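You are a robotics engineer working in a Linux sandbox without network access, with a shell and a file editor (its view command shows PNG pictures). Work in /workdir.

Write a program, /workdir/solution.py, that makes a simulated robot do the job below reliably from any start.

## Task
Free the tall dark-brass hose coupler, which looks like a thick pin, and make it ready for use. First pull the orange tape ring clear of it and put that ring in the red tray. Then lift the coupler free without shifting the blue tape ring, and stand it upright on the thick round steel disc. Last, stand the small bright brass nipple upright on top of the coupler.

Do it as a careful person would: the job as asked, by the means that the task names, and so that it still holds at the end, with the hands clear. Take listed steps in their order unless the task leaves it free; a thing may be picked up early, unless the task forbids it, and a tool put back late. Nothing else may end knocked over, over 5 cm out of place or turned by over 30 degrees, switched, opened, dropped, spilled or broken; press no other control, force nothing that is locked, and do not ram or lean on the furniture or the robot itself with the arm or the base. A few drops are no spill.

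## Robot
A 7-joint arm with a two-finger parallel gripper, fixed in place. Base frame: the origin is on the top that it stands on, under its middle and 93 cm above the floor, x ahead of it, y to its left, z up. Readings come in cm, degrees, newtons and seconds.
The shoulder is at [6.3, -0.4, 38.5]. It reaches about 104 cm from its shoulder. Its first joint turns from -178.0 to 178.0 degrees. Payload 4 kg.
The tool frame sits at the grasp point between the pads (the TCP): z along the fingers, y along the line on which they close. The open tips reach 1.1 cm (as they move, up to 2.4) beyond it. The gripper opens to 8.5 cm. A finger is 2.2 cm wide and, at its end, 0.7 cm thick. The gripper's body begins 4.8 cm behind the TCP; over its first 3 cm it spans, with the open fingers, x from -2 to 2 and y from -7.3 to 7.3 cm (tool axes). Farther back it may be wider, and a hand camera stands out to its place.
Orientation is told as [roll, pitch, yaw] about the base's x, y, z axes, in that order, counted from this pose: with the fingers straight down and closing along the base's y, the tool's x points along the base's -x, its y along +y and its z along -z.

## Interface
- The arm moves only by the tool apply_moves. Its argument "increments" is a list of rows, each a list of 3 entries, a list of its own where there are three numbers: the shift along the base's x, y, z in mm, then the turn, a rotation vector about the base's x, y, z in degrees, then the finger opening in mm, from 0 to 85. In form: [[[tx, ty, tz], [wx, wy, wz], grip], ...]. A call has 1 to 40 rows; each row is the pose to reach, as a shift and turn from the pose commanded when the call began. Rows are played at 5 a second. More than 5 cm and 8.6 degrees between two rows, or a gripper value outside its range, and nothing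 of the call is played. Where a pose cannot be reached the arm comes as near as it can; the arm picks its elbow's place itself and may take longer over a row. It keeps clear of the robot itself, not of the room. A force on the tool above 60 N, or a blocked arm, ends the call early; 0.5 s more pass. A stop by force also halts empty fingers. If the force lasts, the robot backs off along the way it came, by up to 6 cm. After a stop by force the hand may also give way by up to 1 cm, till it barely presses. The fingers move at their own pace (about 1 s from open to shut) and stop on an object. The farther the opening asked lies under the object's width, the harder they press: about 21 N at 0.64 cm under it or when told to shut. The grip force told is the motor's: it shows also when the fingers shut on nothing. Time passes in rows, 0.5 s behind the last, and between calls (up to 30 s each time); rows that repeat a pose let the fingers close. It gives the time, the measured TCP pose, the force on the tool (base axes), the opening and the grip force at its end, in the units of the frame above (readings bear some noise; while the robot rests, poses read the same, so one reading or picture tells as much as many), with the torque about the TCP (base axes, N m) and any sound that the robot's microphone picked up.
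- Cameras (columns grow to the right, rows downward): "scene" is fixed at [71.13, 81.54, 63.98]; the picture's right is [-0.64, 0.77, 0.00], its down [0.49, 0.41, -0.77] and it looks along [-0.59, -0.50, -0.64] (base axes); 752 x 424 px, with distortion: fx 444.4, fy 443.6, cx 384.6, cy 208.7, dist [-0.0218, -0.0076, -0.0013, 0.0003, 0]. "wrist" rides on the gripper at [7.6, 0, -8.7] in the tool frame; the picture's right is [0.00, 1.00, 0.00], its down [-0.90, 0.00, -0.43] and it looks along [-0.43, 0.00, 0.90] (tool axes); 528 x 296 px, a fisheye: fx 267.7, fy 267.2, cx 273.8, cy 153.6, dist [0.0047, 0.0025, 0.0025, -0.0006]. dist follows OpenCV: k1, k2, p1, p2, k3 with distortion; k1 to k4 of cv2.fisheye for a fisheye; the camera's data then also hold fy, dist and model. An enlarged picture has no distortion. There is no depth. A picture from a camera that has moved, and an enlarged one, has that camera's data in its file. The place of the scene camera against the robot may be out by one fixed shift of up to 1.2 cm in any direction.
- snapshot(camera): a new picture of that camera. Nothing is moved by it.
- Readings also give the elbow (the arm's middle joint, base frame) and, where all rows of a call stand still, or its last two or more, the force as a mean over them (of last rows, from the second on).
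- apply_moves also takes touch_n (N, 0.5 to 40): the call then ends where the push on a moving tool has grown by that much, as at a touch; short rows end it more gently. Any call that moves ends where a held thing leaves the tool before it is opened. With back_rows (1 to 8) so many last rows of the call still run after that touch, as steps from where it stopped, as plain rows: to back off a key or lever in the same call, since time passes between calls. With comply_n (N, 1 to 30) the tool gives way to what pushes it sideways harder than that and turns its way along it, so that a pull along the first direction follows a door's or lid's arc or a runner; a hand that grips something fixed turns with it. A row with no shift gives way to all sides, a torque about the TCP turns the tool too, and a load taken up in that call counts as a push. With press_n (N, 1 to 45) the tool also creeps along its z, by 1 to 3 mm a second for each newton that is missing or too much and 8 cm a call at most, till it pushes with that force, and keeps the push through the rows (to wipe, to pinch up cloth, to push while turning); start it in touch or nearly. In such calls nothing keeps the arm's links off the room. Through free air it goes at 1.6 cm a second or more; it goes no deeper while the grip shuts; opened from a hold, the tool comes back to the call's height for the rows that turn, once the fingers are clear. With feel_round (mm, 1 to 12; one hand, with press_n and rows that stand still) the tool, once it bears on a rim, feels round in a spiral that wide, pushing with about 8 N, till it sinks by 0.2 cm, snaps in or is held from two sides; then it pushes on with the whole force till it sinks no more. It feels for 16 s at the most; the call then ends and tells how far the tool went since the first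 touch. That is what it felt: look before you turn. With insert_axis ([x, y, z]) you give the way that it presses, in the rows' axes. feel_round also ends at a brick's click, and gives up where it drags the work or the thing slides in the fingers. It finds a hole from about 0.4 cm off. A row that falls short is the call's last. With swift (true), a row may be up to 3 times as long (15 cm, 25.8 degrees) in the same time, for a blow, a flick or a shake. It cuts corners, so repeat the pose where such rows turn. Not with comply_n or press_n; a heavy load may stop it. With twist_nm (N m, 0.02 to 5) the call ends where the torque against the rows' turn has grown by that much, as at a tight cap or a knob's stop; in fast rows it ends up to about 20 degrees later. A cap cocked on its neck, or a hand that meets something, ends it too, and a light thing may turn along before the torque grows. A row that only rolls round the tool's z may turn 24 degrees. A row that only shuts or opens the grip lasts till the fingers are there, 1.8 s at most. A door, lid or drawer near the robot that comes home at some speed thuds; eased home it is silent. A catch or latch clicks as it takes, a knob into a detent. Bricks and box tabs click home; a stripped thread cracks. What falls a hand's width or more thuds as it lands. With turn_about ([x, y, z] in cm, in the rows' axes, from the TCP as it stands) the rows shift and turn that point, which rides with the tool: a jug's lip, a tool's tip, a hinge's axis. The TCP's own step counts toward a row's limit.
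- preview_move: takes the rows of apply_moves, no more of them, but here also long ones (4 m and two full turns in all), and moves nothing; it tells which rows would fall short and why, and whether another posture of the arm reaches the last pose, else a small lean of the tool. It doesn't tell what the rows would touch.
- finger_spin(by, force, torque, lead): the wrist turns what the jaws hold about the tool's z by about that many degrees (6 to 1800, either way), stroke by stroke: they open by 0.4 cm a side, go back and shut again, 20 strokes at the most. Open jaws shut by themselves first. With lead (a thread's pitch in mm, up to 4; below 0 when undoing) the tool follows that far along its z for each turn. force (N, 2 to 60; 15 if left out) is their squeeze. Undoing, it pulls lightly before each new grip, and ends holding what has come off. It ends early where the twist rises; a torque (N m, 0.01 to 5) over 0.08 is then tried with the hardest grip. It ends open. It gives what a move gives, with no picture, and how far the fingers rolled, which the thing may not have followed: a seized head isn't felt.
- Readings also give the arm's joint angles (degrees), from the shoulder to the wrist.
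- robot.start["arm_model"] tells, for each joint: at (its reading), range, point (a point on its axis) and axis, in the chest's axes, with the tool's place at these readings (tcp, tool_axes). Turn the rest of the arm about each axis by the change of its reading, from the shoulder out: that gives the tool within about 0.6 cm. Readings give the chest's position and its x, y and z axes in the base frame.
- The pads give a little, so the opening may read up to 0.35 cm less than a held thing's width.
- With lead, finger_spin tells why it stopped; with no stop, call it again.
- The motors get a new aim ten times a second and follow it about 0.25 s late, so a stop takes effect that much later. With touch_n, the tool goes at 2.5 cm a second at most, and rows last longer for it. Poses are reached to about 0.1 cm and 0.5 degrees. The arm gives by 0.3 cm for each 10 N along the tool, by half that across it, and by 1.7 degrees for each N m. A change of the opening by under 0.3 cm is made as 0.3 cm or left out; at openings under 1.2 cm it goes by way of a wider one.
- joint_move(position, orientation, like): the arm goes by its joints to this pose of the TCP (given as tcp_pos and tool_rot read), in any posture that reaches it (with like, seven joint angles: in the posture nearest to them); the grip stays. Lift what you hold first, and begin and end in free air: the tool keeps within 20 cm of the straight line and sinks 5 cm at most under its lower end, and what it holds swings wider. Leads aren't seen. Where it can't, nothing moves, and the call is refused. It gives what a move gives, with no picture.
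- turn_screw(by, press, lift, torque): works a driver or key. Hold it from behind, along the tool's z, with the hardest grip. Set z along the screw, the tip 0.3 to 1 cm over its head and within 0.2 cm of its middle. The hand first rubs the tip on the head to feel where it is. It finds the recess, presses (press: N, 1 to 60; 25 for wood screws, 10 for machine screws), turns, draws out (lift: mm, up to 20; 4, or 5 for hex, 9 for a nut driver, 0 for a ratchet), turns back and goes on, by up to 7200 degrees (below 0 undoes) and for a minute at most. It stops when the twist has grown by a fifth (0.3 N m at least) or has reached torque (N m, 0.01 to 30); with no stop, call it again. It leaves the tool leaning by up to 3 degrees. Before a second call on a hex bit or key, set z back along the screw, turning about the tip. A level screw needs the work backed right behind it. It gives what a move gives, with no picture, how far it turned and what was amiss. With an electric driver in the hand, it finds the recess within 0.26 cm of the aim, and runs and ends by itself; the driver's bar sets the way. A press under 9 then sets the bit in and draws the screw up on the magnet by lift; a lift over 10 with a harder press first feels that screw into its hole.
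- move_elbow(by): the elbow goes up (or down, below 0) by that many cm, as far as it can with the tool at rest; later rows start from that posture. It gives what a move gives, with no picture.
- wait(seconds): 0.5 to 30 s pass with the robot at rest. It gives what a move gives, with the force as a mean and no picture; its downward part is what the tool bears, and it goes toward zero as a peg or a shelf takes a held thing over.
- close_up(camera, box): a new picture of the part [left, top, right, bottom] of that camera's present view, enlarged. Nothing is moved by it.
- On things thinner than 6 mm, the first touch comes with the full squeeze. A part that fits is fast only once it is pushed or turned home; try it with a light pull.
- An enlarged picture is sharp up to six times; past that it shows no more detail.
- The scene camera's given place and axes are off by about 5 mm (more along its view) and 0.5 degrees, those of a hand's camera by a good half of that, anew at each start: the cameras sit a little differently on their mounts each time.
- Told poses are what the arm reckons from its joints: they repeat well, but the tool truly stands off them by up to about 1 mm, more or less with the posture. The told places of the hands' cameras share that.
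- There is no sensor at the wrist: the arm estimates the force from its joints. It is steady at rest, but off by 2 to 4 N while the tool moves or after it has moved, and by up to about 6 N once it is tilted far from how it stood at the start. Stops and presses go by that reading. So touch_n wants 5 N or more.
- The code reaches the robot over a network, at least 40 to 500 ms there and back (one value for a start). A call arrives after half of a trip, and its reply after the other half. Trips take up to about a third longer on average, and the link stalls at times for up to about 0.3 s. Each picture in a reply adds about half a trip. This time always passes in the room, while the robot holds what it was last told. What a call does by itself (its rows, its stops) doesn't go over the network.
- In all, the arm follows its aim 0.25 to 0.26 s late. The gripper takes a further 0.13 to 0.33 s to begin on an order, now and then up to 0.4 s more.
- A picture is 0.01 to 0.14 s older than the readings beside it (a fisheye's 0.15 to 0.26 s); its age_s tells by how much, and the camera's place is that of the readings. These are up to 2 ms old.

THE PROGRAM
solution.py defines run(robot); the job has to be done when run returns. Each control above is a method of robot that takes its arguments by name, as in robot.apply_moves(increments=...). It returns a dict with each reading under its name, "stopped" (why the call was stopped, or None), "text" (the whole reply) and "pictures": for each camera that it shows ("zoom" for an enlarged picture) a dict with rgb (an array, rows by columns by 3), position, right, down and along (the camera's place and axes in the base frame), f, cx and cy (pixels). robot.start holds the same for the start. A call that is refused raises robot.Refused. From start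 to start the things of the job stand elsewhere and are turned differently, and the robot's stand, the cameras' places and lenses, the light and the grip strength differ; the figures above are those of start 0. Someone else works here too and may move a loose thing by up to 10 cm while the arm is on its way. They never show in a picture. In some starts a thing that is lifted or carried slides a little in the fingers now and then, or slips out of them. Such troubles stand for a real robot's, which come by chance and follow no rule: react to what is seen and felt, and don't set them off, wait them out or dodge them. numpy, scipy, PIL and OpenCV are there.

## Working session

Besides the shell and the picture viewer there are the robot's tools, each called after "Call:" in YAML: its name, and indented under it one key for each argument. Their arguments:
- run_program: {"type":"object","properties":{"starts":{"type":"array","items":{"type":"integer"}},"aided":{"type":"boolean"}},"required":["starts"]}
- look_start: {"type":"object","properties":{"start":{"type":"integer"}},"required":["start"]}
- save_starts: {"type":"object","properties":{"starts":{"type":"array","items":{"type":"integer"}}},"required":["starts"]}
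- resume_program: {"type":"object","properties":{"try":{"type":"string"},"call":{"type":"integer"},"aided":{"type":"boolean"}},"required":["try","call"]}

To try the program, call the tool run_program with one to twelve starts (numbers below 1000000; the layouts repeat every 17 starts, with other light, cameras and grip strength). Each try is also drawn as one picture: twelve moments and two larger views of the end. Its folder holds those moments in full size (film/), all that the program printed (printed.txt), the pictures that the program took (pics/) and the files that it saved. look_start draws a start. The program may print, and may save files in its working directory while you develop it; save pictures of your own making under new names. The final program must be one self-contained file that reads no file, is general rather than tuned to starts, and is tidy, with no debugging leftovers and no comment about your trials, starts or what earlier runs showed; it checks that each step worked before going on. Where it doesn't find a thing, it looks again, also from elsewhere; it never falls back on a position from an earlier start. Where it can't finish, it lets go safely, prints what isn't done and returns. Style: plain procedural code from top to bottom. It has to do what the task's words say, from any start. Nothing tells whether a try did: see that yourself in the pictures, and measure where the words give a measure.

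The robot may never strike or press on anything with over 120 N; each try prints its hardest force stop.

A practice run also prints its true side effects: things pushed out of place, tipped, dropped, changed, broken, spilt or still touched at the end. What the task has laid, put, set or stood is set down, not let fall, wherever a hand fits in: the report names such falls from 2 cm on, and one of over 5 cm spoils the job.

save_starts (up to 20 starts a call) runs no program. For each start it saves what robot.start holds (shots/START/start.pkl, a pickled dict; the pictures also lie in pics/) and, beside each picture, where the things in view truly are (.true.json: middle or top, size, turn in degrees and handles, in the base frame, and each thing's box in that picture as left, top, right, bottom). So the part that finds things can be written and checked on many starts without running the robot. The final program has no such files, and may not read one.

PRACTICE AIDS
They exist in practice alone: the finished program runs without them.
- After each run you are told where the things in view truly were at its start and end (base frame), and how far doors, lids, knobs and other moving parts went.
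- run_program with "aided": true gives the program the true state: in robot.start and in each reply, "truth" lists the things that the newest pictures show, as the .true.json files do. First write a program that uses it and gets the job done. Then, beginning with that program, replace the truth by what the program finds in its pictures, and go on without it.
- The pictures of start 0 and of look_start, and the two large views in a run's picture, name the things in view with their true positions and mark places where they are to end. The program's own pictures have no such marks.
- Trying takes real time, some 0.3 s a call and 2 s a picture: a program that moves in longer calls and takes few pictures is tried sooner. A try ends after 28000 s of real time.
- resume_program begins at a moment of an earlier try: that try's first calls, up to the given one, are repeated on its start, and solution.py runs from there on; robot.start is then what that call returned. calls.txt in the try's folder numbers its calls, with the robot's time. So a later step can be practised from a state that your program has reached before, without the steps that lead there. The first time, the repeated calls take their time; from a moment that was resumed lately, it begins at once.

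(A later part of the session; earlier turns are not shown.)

View /workdir/m0.png

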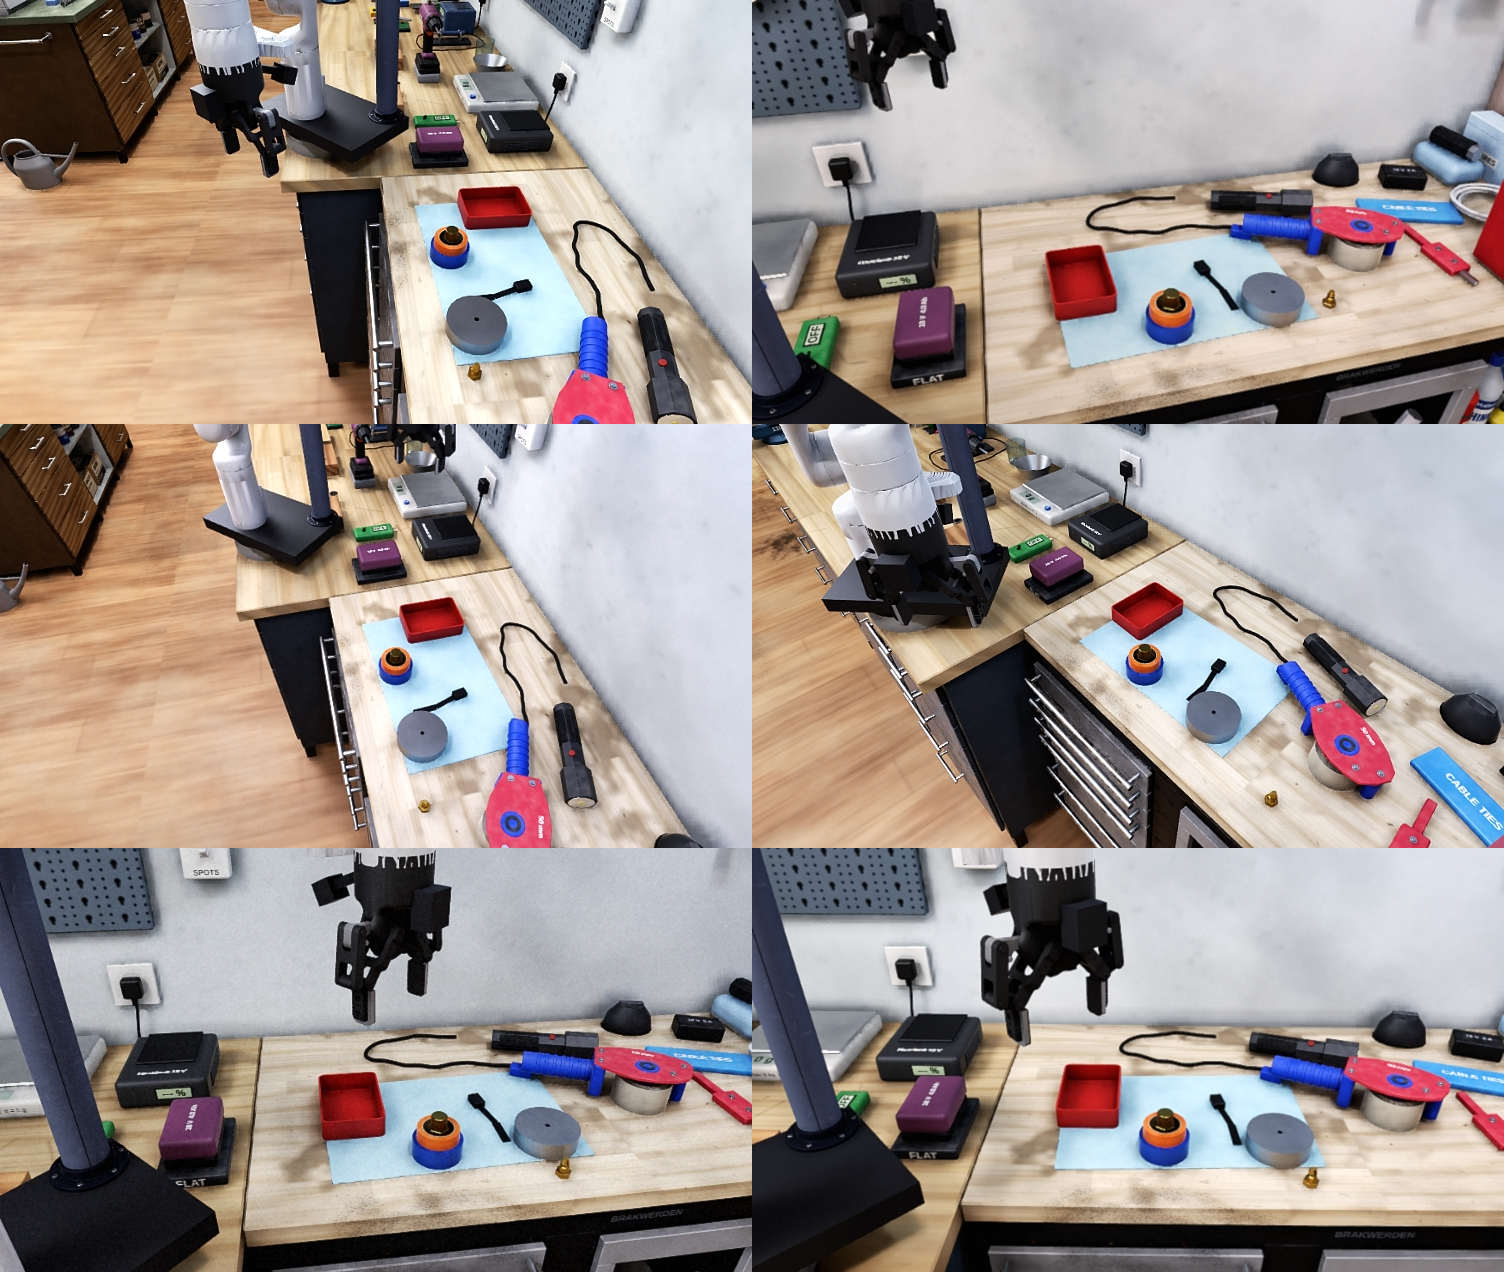

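View /workdir/m1.png

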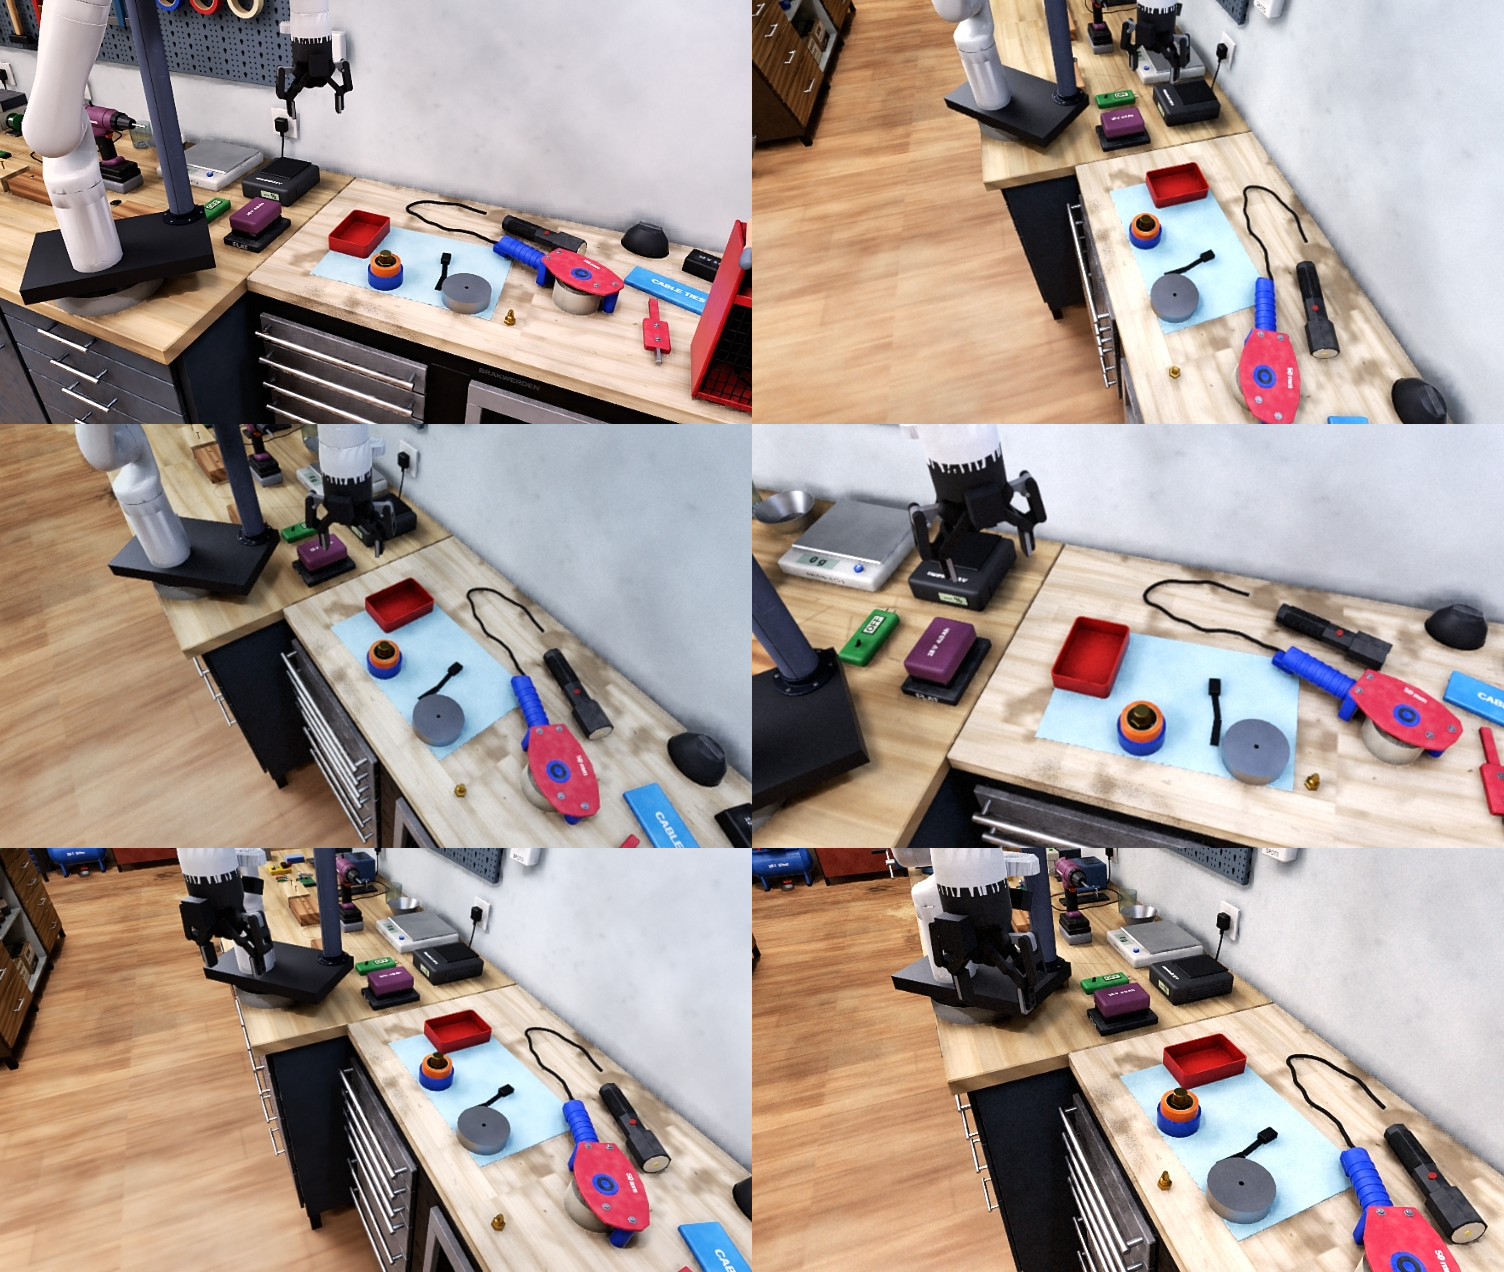

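View /workdir/m2.png

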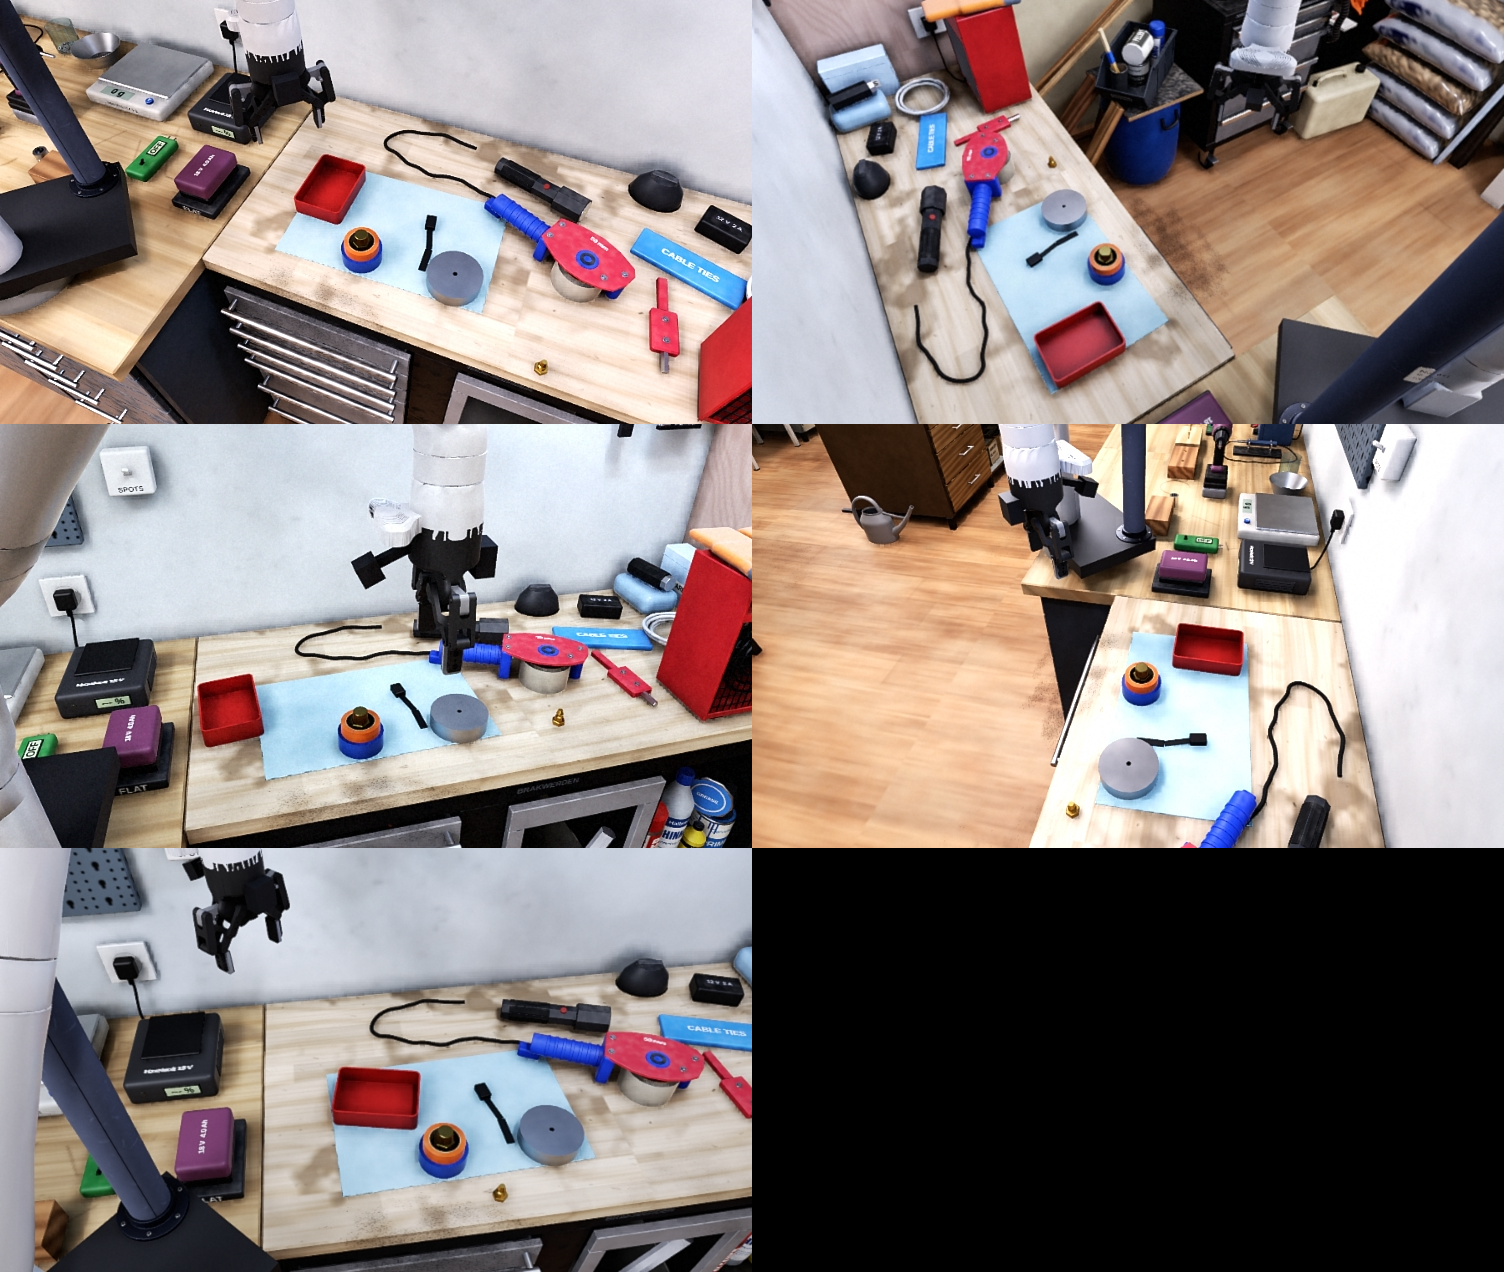

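```bash
cd /workdir; cat > info.py <<'E'
import pickle,json,sys
for i in map(int,sys.argv[1:]):
    s=pickle.load(open(f'shots/{i}/start.pkl','rb'))
    t=json.load(open(f'shots/{i}/pics/000_scene.true.json'))
    print('==',i,s['tcp_pos'],s['tool_rot'],s['joint angles'],'cam',s['pictures']['scene']['position'],s['pictures']['scene']['f'], s['pictures']['wrist']['f'])
    for th in sorted(t['things'],key=lambda a:a['name']):
        if any(k in th['name'] for k in ['coupler','nipple','orange','tray','flange']):
            print('   ',th['name'][:20].ljust(20),th.get('centre'),th.get('size'),th.get('yaw'),th.get('foot_top_z'))
E
python3 info.py $(seq 0 16); python3 -c "
import json
for i in (1,13,6):
  for th in json.load(open(f'shots/{i}/pics/000_scene.true.json'))['things']: print(i,{k:v for k,v in th.items() if k!='box'})
"
```

```text
== 0 [42.97, 31.84, 28.47] [0.0, 0.0, 0.0] [34.4, 31.0, -9.6, 88.4, 5.6, 61.0, 134.6] cam [71.13 81.54 63.98] 444.4 267.7
    hose coupler         [16.3, 51.6, 3.8] [3.2, 2.8, 7.0] -45.0 [0.3, 7.3]
    hose nipple          [35.0, 69.1, 1.5] [2.3, 2.0, 3.0] -99.0 [0.0, 3.0]
    nineteen millimetre  [16.3, 51.6, 4.2] [6.4, 6.4, 1.9] -45.0 [3.3, 5.2]
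    red sorting tray     [-0.7, 51.6, 2.1] [14.0, 10.0, 3.5] -45.0 [0.3, 3.8]
    steel flange         [27.9, 64.7, 1.7] [10.0, 10.0, 2.8] -45.0 [0.3, 3.1]
== 1 [-10.32, 46.65, 35.73] [0.0, 0.0, 0.1] [97.8, 28.8, -18.4, 79.1, 9.1, 73.6, 63.4] cam [50.59  1.55 63.26] 568.4 267.7
    hose coupler         [23.3, 58.7, 3.8] [3.2, 2.8, 7.0] -45.0 [0.3, 7.3]
    hose nipple          [43.0, 77.2, 1.5] [2.3, 2.0, 3.0] -63.0 [0.0, 3.0]
    nineteen millimetre  [23.3, 58.7, 4.2] [6.4, 6.4, 1.9] -45.0 [3.3, 5.2]
    red sorting tray     [6.3, 58.7, 2.1] [14.0, 10.0, 3.5] -45.0 [0.3, 3.8]
    steel flange         [35.0, 71.8, 1.7] [10.0, 10.0, 2.8] -45.0 [0.3, 3.1]
== 2 [-4.09, 47.53, 34.96] [0.1, 0.0, 0.0] [97.5, 26.9, -6.8, 82.1, 3.3, 71.1, 75.4] cam [70.64 86.38 76.3 ] 409.0 267.7
    hose coupler         [23.3, 58.7, 3.8] [3.2, 2.8, 7.0] -45.0 [0.3, 7.3]
    hose nipple          [46.3, 78.6, 1.5] [2.3, 2.0, 3.0] -51.0 [0.0, 3.0]
    nineteen millimetre  [23.3, 58.7, 4.2] [6.4, 6.4, 1.9] -45.0 [3.3, 5.2]
    red sorting tray     [6.3, 58.7, 2.1] [14.0, 10.0, 3.5] -45.0 [0.3, 3.8]
    steel flange         [35.0, 71.8, 1.7] [10.0, 10.0, 2.8] -45.0 [0.3, 3.1]
== 3 [41.18, 29.75, 33.81] [0.0, 0.0, 0.0] [32.2, 24.6, -11.6, 88.4, 5.2, 67.5, 135.2] cam [85.35 56.29 75.04] 483.1 267.7
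    hose coupler         [19.8, 55.2, 3.8] [3.2, 2.8, 7.0] -45.0 [0.3, 7.3]
    hose nipple          [46.7, 77.0, 1.5] [2.3, 2.0, 3.0] 118.0 [0.0, 3.0]
    nineteen millimetre  [19.8, 55.2, 4.2] [6.4, 6.4, 1.9] -45.0 [3.3, 5.2]
    red sorting tray     [2.8, 55.2, 2.1] [14.0, 10.0, 3.5] -45.0 [0.3, 3.8]
    steel flange         [31.4, 68.2, 1.7] [10.0, 10.0, 2.8] -45.0 [0.3, 3.1]
== 4 [21.64, 40.62, 31.48] [0.0, 0.0, 0.1] [63.5, 22.5, -7.3, 96.2, 3.2, 61.5, 108.3] cam [53.36 -3.33 56.42] 568.4 267.7
    hose coupler         [19.8, 55.2, 3.8] [3.2, 2.8, 7.0] -45.0 [0.3, 7.3]
    hose nipple          [36.7, 62.5, 1.5] [2.3, 2.0, 3.0] 94.0 [0.0, 3.0]
    nineteen millimetre  [19.8, 55.2, 4.2] [6.4, 6.4, 1.9] -45.0 [3.3, 5.2]
    red sorting tray     [2.8, 55.2, 2.1] [14.0, 10.0, 3.5] -45.0 [0.3, 3.8]
    steel flange         [31.4, 68.2, 1.7] [10.0, 10.0, 2.8] -45.0 [0.3, 3.1]
== 5 [24.12, 34.38, 31.52] [0.0, -0.1, 0.1] [57.1, 16.8, -6.3, 104.6, 2.2, 58.6, 115.8] cam [63.61  4.24 56.36] 568.4 267.7
    hose coupler         [19.8, 55.2, 3.8] [3.2, 2.8, 7.0] -45.0 [0.3, 7.3]
    hose nipple          [39.2, 64.9, 1.5] [2.3, 2.0, 3.0] -16.0 [0.0, 3.0]
    nineteen millimetre  [19.8, 55.2, 4.2] [6.4, 6.4, 1.9] -45.0 [3.3, 5.2]
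    red sorting tray     [2.8, 55.2, 2.1] [14.0, 10.0, 3.5] -45.0 [0.3, 3.8]
    steel flange         [31.4, 68.2, 1.7] [10.0, 10.0, 2.8] -45.0 [0.3, 3.1]
== 6 [6.16, 45.56, 34.96] [0.0, 0.0, 0.1] [86.0, 22.9, -5.2, 88.3, 2.2, 68.8, 88.4] cam [110.06  21.38  73.91] 568.4 267.7
    hose coupler         [19.8, 55.2, 3.8] [3.2, 2.8, 7.0] -45.0 [0.3, 7.3]
    hose nipple          [40.7, 73.0, 1.5] [2.3, 2.0, 3.0] -44.0 [0.0, 3.0]
    nineteen millimetre  [19.8, 55.2, 4.2] [6.4, 6.4, 1.9] -45.0 [3.3, 5.2]
    red sorting tray     [2.8, 55.2, 2.1] [14.0, 10.0, 3.5] -45.0 [0.3, 3.8]
    steel flange         [31.4, 68.2, 1.7] [10.0, 10.0, 2.8] -45.0 [0.3, 3.1]
== 7 [0.44, 45.98, 30.61] [0.0, 0.0, 0.0] [92.2, 26.4, -6.7, 91.6, 3.4, 62.2, 80.2] cam [68.39 79.   79.01] 404.3 267.7
    hose coupler         [19.8, 55.2, 3.8] [3.2, 2.8, 7.0] -45.0 [0.3, 7.3]
    hose nipple          [44.7, 74.8, 1.5] [2.3, 2.0, 3.0] -90.0 [0.0, 3.0]
    nineteen millimetre  [19.8, 55.2, 4.2] [6.4, 6.4, 1.9] -45.0 [3.3, 5.2]
    red sorting tray     [2.8, 55.2, 2.1] [14.0, 10.0, 3.5] -45.0 [0.3, 3.8]
    steel flange         [31.4, 68.2, 1.7] [10.0, 10.0, 2.8] -45.0 [0.3, 3.1]
== 8 [17.08, 48.96, 29.45] [0.1, 0.0, 0.0] [73.1, 31.8, -6.4, 84.7, 3.7, 63.6, 99.8] cam [73.65 66.96 76.41] 433.1 267.7
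    hose coupler         [19.8, 55.2, 3.8] [3.2, 2.8, 7.0] -45.0 [0.3, 7.3]
    hose nipple          [43.9, 74.1, 1.5] [2.3, 2.0, 3.0] 102.0 [0.0, 3.0]
    nineteen millimetre  [19.8, 55.2, 4.2] [6.4, 6.4, 1.9] -45.0 [3.3, 5.2]
    red sorting tray     [2.8, 55.2, 2.1] [14.0, 10.0, 3.5] -45.0 [0.3, 3.8]
    steel flange         [31.4, 68.2, 1.7] [10.0, 10.0, 2.8] -45.0 [0.3, 3.1]
== 9 [10.8, 44.72, 33.23] [0.1, 0.0, 0.1] [78.7, 23.2, -7.2, 91.5, 3.1, 65.4, 93.5] cam [64.8  33.7  78.21] 568.4 267.7
    hose coupler         [23.3, 58.7, 3.8] [3.2, 2.8, 7.0] -45.0 [0.3, 7.3]
    hose nipple          [43.0, 76.5, 1.5] [2.3, 2.0, 3.0] 115.0 [0.0, 3.0]
    nineteen millimetre  [23.3, 58.7, 4.2] [6.4, 6.4, 1.9] -45.0 [3.3, 5.2]
    red sorting tray     [6.3, 58.7, 2.1] [14.0, 10.0, 3.5] -45.0 [0.3, 3.8]
    steel flange         [35.0, 71.8, 1.7] [10.0, 10.0, 2.8] -45.0 [0.3, 3.1]
== 10 [41.27, 26.02, 33.23] [0.0, 0.0, 0.0] [22.9, 22.9, -19.0, 93.4, 8.0, 65.1, 136.1] cam [89.68 72.67 66.68] 437.9 267.7
    hose coupler         [19.8, 55.2, 3.8] [3.2, 2.8, 7.0] -45.0 [0.3, 7.3]
    hose nipple          [49.0, 75.0, 1.5] [2.3, 2.0, 3.0] 108.0 [0.0, 3.0]
    nineteen millimetre  [19.8, 55.2, 4.2] [6.4, 6.4, 1.9] -45.0 [3.3, 5.2]
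    red sorting tray     [2.8, 55.2, 2.1] [14.0, 10.0, 3.5] -45.0 [0.3, 3.8]
    steel flange         [31.5, 68.2, 1.7] [10.0, 10.0, 2.8] -45.0 [0.3, 3.1]
== 11 [39.19, 37.63, 29.25] [0.0, 0.0, 0.1] [42.6, 32.2, -9.4, 84.7, 5.6, 63.6, 126.9] cam [82.34 73.43 59.9 ] 476.8 267.7
    hose coupler         [23.3, 58.7, 3.8] [3.2, 2.8, 7.0] -45.0 [0.3, 7.3]
    hose nipple          [37.0, 60.8, 1.5] [2.3, 2.0, 3.0] 115.0 [0.0, 3.0]
    nineteen millimetre  [23.3, 58.7, 4.2] [6.4, 6.4, 1.9] -45.0 [3.3, 5.2]
    red sorting tray     [6.3, 58.7, 2.1] [14.0, 10.0, 3.5] -45.0 [0.3, 3.8]
    steel flange         [35.0, 71.8, 1.7] [10.0, 10.0, 2.8] -45.0 [0.3, 3.1]
== 12 [15.96, 50.66, 29.07] [0.0, 0.0, 0.1] [74.3, 33.9, -7.3, 81.7, 4.5, 64.6, 97.7] cam [76.39 40.57 82.17] 526.3 267.7
    hose coupler         [23.3, 58.7, 3.8] [3.2, 2.8, 7.0] -45.0 [0.3, 7.3]
    hose nipple          [55.0, 77.1, 1.5] [2.3, 2.0, 3.0] 140.0 [0.0, 3.0]
    nineteen millimetre  [23.3, 58.7, 4.2] [6.4, 6.4, 1.9] -45.0 [3.3, 5.2]
    red sorting tray     [6.3, 58.7, 2.1] [14.0, 10.0, 3.5] -45.0 [0.3, 3.8]
    steel flange         [35.0, 71.8, 1.7] [10.0, 10.0, 2.8] -45.0 [0.3, 3.1]
== 13 [38.75, 33.47, 29.21] [-0.1, -0.1, 0.2] [39.7, 28.1, -8.7, 91.9, 4.8, 60.3, 130.4] cam [-26.74  36.89  82.25] 462.8 267.7
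    hose coupler         [19.8, 55.2, 3.8] [3.2, 2.8, 7.0] -45.0 [0.3, 7.3]
    hose nipple          [45.3, 76.5, 1.5] [2.3, 2.0, 3.0] 107.0 [0.0, 3.0]
    nineteen millimetre  [19.8, 55.2, 4.2] [6.4, 6.4, 1.9] -45.0 [3.3, 5.2]
    red sorting tray     [2.8, 55.2, 2.1] [14.0, 10.0, 3.5] -45.0 [0.3, 3.8]
    steel flange         [31.5, 68.2, 1.7] [10.0, 10.0, 2.8] -45.0 [0.3, 3.1]
== 14 [53.94, 6.79, 30.78] [0.1, -0.1, 0.0] [-25.2, 41.6, -59.4, 86.0, 36.6, 73.3, 141.5] cam [ 35.31 -46.31  66.22] 568.4 267.7
    hose coupler         [48.0, 25.0, 3.8] [3.2, 2.8, 7.0] -90.0 [0.3, 7.3]
    hose nipple          [82.8, 22.4, 1.5] [2.3, 2.0, 3.0] -112.0 [0.0, 3.0]
    nineteen millimetre  [48.0, 25.0, 4.3] [6.4, 6.4, 1.9] -90.0 [3.3, 5.2]
    red sorting tray     [27.0, 37.3, 1.9] [14.0, 10.0, 3.5] -85.0 [0.0, 3.8]
    steel flange         [65.5, 26.0, 1.7] [10.0, 10.0, 2.8] -90.0 [0.3, 3.1]
== 15 [25.62, 38.17, 27.81] [0.0, 0.0, 0.1] [56.6, 24.6, -8.3, 100.8, 4.3, 54.9, 113.4] cam [48.58 97.49 71.36] 448.7 267.7
    hose coupler         [16.2, 51.6, 3.8] [3.2, 2.8, 7.0] -45.0 [0.3, 7.3]
    hose nipple          [39.0, 65.4, 1.5] [2.3, 2.0, 3.0] 54.0 [0.0, 3.0]
    nineteen millimetre  [16.2, 51.6, 4.2] [6.4, 6.4, 1.9] -45.0 [3.3, 5.2]
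    red sorting tray     [-0.7, 51.6, 2.1] [14.0, 10.0, 3.5] -45.0 [0.3, 3.8]
    steel flange         [27.9, 64.7, 1.7] [10.0, 10.0, 2.8] -45.0 [0.3, 3.1]
== 16 [-15.83, 47.87, 28.02] [-0.1, -0.1, 0.0] [103.4, 37.1, -19.1, 80.0, 12.6, 65.1, 55.8] cam [40.65  6.82 74.63] 568.4 267.7
    hose coupler         [16.2, 51.6, 3.8] [3.2, 2.8, 7.0] -45.0 [0.3, 7.3]
    hose nipple          [26.7, 51.2, 1.5] [2.3, 2.0, 3.0] 84.0 [0.0, 3.0]
    nineteen millimetre  [16.2, 51.6, 4.2] [6.4, 6.4, 1.9] -45.0 [3.3, 5.2]
    red sorting tray     [1.5, 54.1, 2.1] [14.0, 10.0, 3.5] 32.0 [0.3, 3.8]
    steel flange         [27.9, 64.7, 1.7] [10.0, 10.0, 2.8] -45.0 [0.3, 3.1]
1 {'name': 'nineteen millimetre orange insulating tape', 'centre': [23.3, 58.7, 4.2], 'size': [6.4, 6.4, 1.9], 'yaw': -45.0, 'tilt': 0, 'foot_top_z': [3.3, 5.2]}
1 {'name': 'red sorting tray', 'centre': [6.3, 58.7, 2.1], 'size': [14.0, 10.0, 3.5], 'yaw': -45.0, 'tilt': 0, 'foot_top_z': [0.3, 3.8]}
1 {'name': 'hose coupler', 'centre': [23.3, 58.7, 3.8], 'size': [3.2, 2.8, 7.0], 'yaw': -45.0, 'tilt': 0, 'foot_top_z': [0.3, 7.3]}
1 {'name': 'steel flange', 'centre': [35.0, 71.8, 1.7], 'size': [10.0, 10.0, 2.8], 'yaw': -45.0, 'tilt': 0, 'foot_top_z': [0.3, 3.1]}
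1 {'name': 'hose nipple', 'centre': [43.0, 77.2, 1.5], 'size': [2.3, 2.0, 3.0], 'yaw': -63.0, 'tilt': 0, 'foot_top_z': [0.0, 3.0]}
1 {'name': 'thirty millimetre blue insulating tape', 'centre': [23.3, 58.7, 1.8], 'size': [7.6, 7.6, 3.0], 'yaw': -45.0, 'tilt': 0, 'foot_top_z': [0.3, 3.3]}
1 {'name': 'battery pack', 'centre': [-4.6, 36.4, 4.6], 'size': [7.6, 11.2, 5.2], 'yaw': 45.0, 'tilt': 0, 'foot_top_z': [2.0, 7.2]}
1 {'name': 'paper tape', 'centre': [-43.3, 44.7, 48.1], 'size': [10.0, 10.0, 2.4], 'yaw': 45.0, 'tilt': 90, 'foot_top_z': [43.1, 53.1]}
1 {'name': 'battery charger', 'centre': [-25.5, 46.7, 3.0], 'size': [15.0, 17.0, 6.0], 'yaw': 45.0, 'tilt': 0, 'foot_top_z': [0.0, 6.0]}
1 {'name': 'battery holder', 'centre': [-4.6, 36.4, 1.0], 'size': [10.0, 14.0, 2.0], 'yaw': 45.0, 'tilt': 0, 'foot_top_z': [0.0, 2.0]}
1 {'name': 'battery charger plug', 'centre': [-41.5, 51.3, 13.0], 'size': [3.6, 4.0, 4.3], 'yaw': 45.0, 'tilt': 90, 'foot_top_z': [11.0, 15.0]}
1 {'name': 'moisture meter switch', 'centre': [-15.3, 24.3, 3.2], 'handles': [[-15.2, 24.4, 3.6]], 'moves': 'turns', 'axis': [0.71, -0.71, 0.0], 'pivot': [-15.6, 24.0, 2.4], 'now': -0.0, 'shut_open': [0.0, 50.0]}
1 {'name': 'moisture meter', 'centre': [-18.1, 26.6, 1.2], 'size': [13.3, 5.2, 2.4], 'yaw': 135.0, 'tilt': 0, 'foot_top_z': [0.0, 2.4]}
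1 {'name': 'battery charger cord', 'centre': [-36.8, 51.5, 2.6], 'corners': [[-28.7, 55.5, 1.5], [-40.9, 50.2, 5.0], [-40.8, 49.9, 2.2], [-28.7, 55.5, 1.5]], 'top_z': 10.0}
1 {'name': 'scale tare button', 'centre': [-34.1, 28.4, 3.9], 'handles': [[-34.1, 28.4, 4.3]], 'moves': 'slides', 'axis': [0.0, 0.0, -1.0], 'now': -0.0, 'shut_open': [0.0, 0.3]}
13 {'name': 'nineteen millimetre orange insulating tape', 'centre': [19.8, 55.2, 4.2], 'size': [6.4, 6.4, 1.9], 'yaw': -45.0, 'tilt': 0, 'foot_top_z': [3.3, 5.2]}
13 {'name': 'red sorting tray', 'centre': [2.8, 55.2, 2.1], 'size': [14.0, 10.0, 3.5], 'yaw': -45.0, 'tilt': 0, 'foot_top_z': [0.3, 3.8]}
13 {'name': 'hose coupler', 'centre': [19.8, 55.2, 3.8], 'size': [3.2, 2.8, 7.0], 'yaw': -45.0, 'tilt': 0, 'foot_top_z': [0.3, 7.3]}
13 {'name': 'steel flange', 'centre': [31.5, 68.2, 1.7], 'size': [10.0, 10.0, 2.8], 'yaw': -45.0, 'tilt': 0, 'foot_top_z': [0.3, 3.1]}
13 {'name': 'hose nipple', 'centre': [45.3, 76.5, 1.5], 'size': [2.3, 2.0, 3.0], 'yaw': 107.0, 'tilt': 0, 'foot_top_z': [0.0, 3.0]}
13 {'name': 'thirty millimetre blue insulating tape', 'centre': [19.8, 55.2, 1.8], 'size': [7.6, 7.6, 3.0], 'yaw': -45.0, 'tilt': 0, 'foot_top_z': [0.3, 3.3]}
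6 {'name': 'nineteen millimetre orange insulating tape', 'centre': [19.8, 55.2, 4.2], 'size': [6.4, 6.4, 1.9], 'yaw': -45.0, 'tilt': 0, 'foot_top_z': [3.3, 5.2]}
6 {'name': 'red sorting tray', 'centre': [2.8, 55.2, 2.1], 'size': [14.0, 10.0, 3.5], 'yaw': -45.0, 'tilt': 0, 'foot_top_z': [0.3, 3.8]}
6 {'name': 'hose coupler', 'centre': [19.8, 55.2, 3.8], 'size': [3.2, 2.8, 7.0], 'yaw': -45.0, 'tilt': 0, 'foot_top_z': [0.3, 7.3]}
6 {'name': 'steel flange', 'centre': [31.4, 68.2, 1.7], 'size': [10.0, 10.0, 2.8], 'yaw': -45.0, 'tilt': 0, 'foot_top_z': [0.3, 3.1]}
6 {'name': 'hose nipple', 'centre': [40.7, 73.0, 1.5], 'size': [2.3, 2.0, 3.0], 'yaw': -44.0, 'tilt': 0, 'foot_top_z': [0.0, 3.0]}
6 {'name': 'thirty millimetre blue insulating tape', 'centre': [19.8, 55.2, 1.8], 'size': [7.6, 7.6, 3.0], 'yaw': -45.0, 'tilt': 0, 'foot_top_z': [0.3, 3.3]}
6 {'name': 'battery pack', 'centre': [-8.1, 32.9, 4.6], 'size': [7.6, 11.2, 5.2], 'yaw': 45.0, 'tilt': 0, 'foot_top_z': [2.0, 7.2]}
6 {'name': 'battery holder', 'centre': [-8.1, 32.9, 1.0], 'size': [10.0, 14.0, 2.0], 'yaw': 45.0, 'tilt': 0, 'foot_top_z': [0.0, 2.0]}
6 {'name': 'repair mat', 'centre': [16.2, 63.6, 0.2], 'size': [25.0, 40.0, 0.3], 'yaw': -43.0, 'tilt': 0, 'foot_top_z': [0.0, 0.3]}
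6 {'name': 'strap buckle', 'centre': [22.0, 67.6, 1.0], 'size': [12.6, 2.3, 1.3], 'yaw': -35.0, 'tilt': 0, 'foot_top_z': [0.3, 1.6]}
```

```bash
cd /workdir; python3 -c "
import pickle,numpy as np,cv2,json
out=[]
for i in (9,5,12,4):
    s=pickle.load(open(f'shots/{i}/start.pkl','rb'))
    im=s['pictures']['scene']['rgb']
    t={a['name']:a for a in json.load(open(f'shots/{i}/pics/000_scene.true.json'))['things']}
    row=[]
    for n,r in (('thirty millimetre blue insulating tape',45),('steel flange',45),('hose nipple',20)):
        b=t[n]['box'];cx=(b[0]+b[2])//2;cy=(b[1]+b[3])//2-(8 if 'blue' in n else 0)
        row.append(cv2.resize(cv2.getRectSubPix(im,(2*r,2*r),(cx,cy)),(360,360),interpolation=cv2.INTER_CUBIC))
    out.append(np.hstack(row))
cv2.imwrite('m.png',np.vstack(out)[...,::-1])
ims=[pickle.load(open(f'shots/{i}/start.pkl','rb'))['pictures']['wrist']['rgb'] for i in range(17)]
ims.append(ims[0]*0)
g=np.vstack([np.hstack(ims[3*r:3*r+3]) for r in range(6)])
cv2.imwrite('m1.png',g[...,::-1])
"
```

```text
(no output)
```

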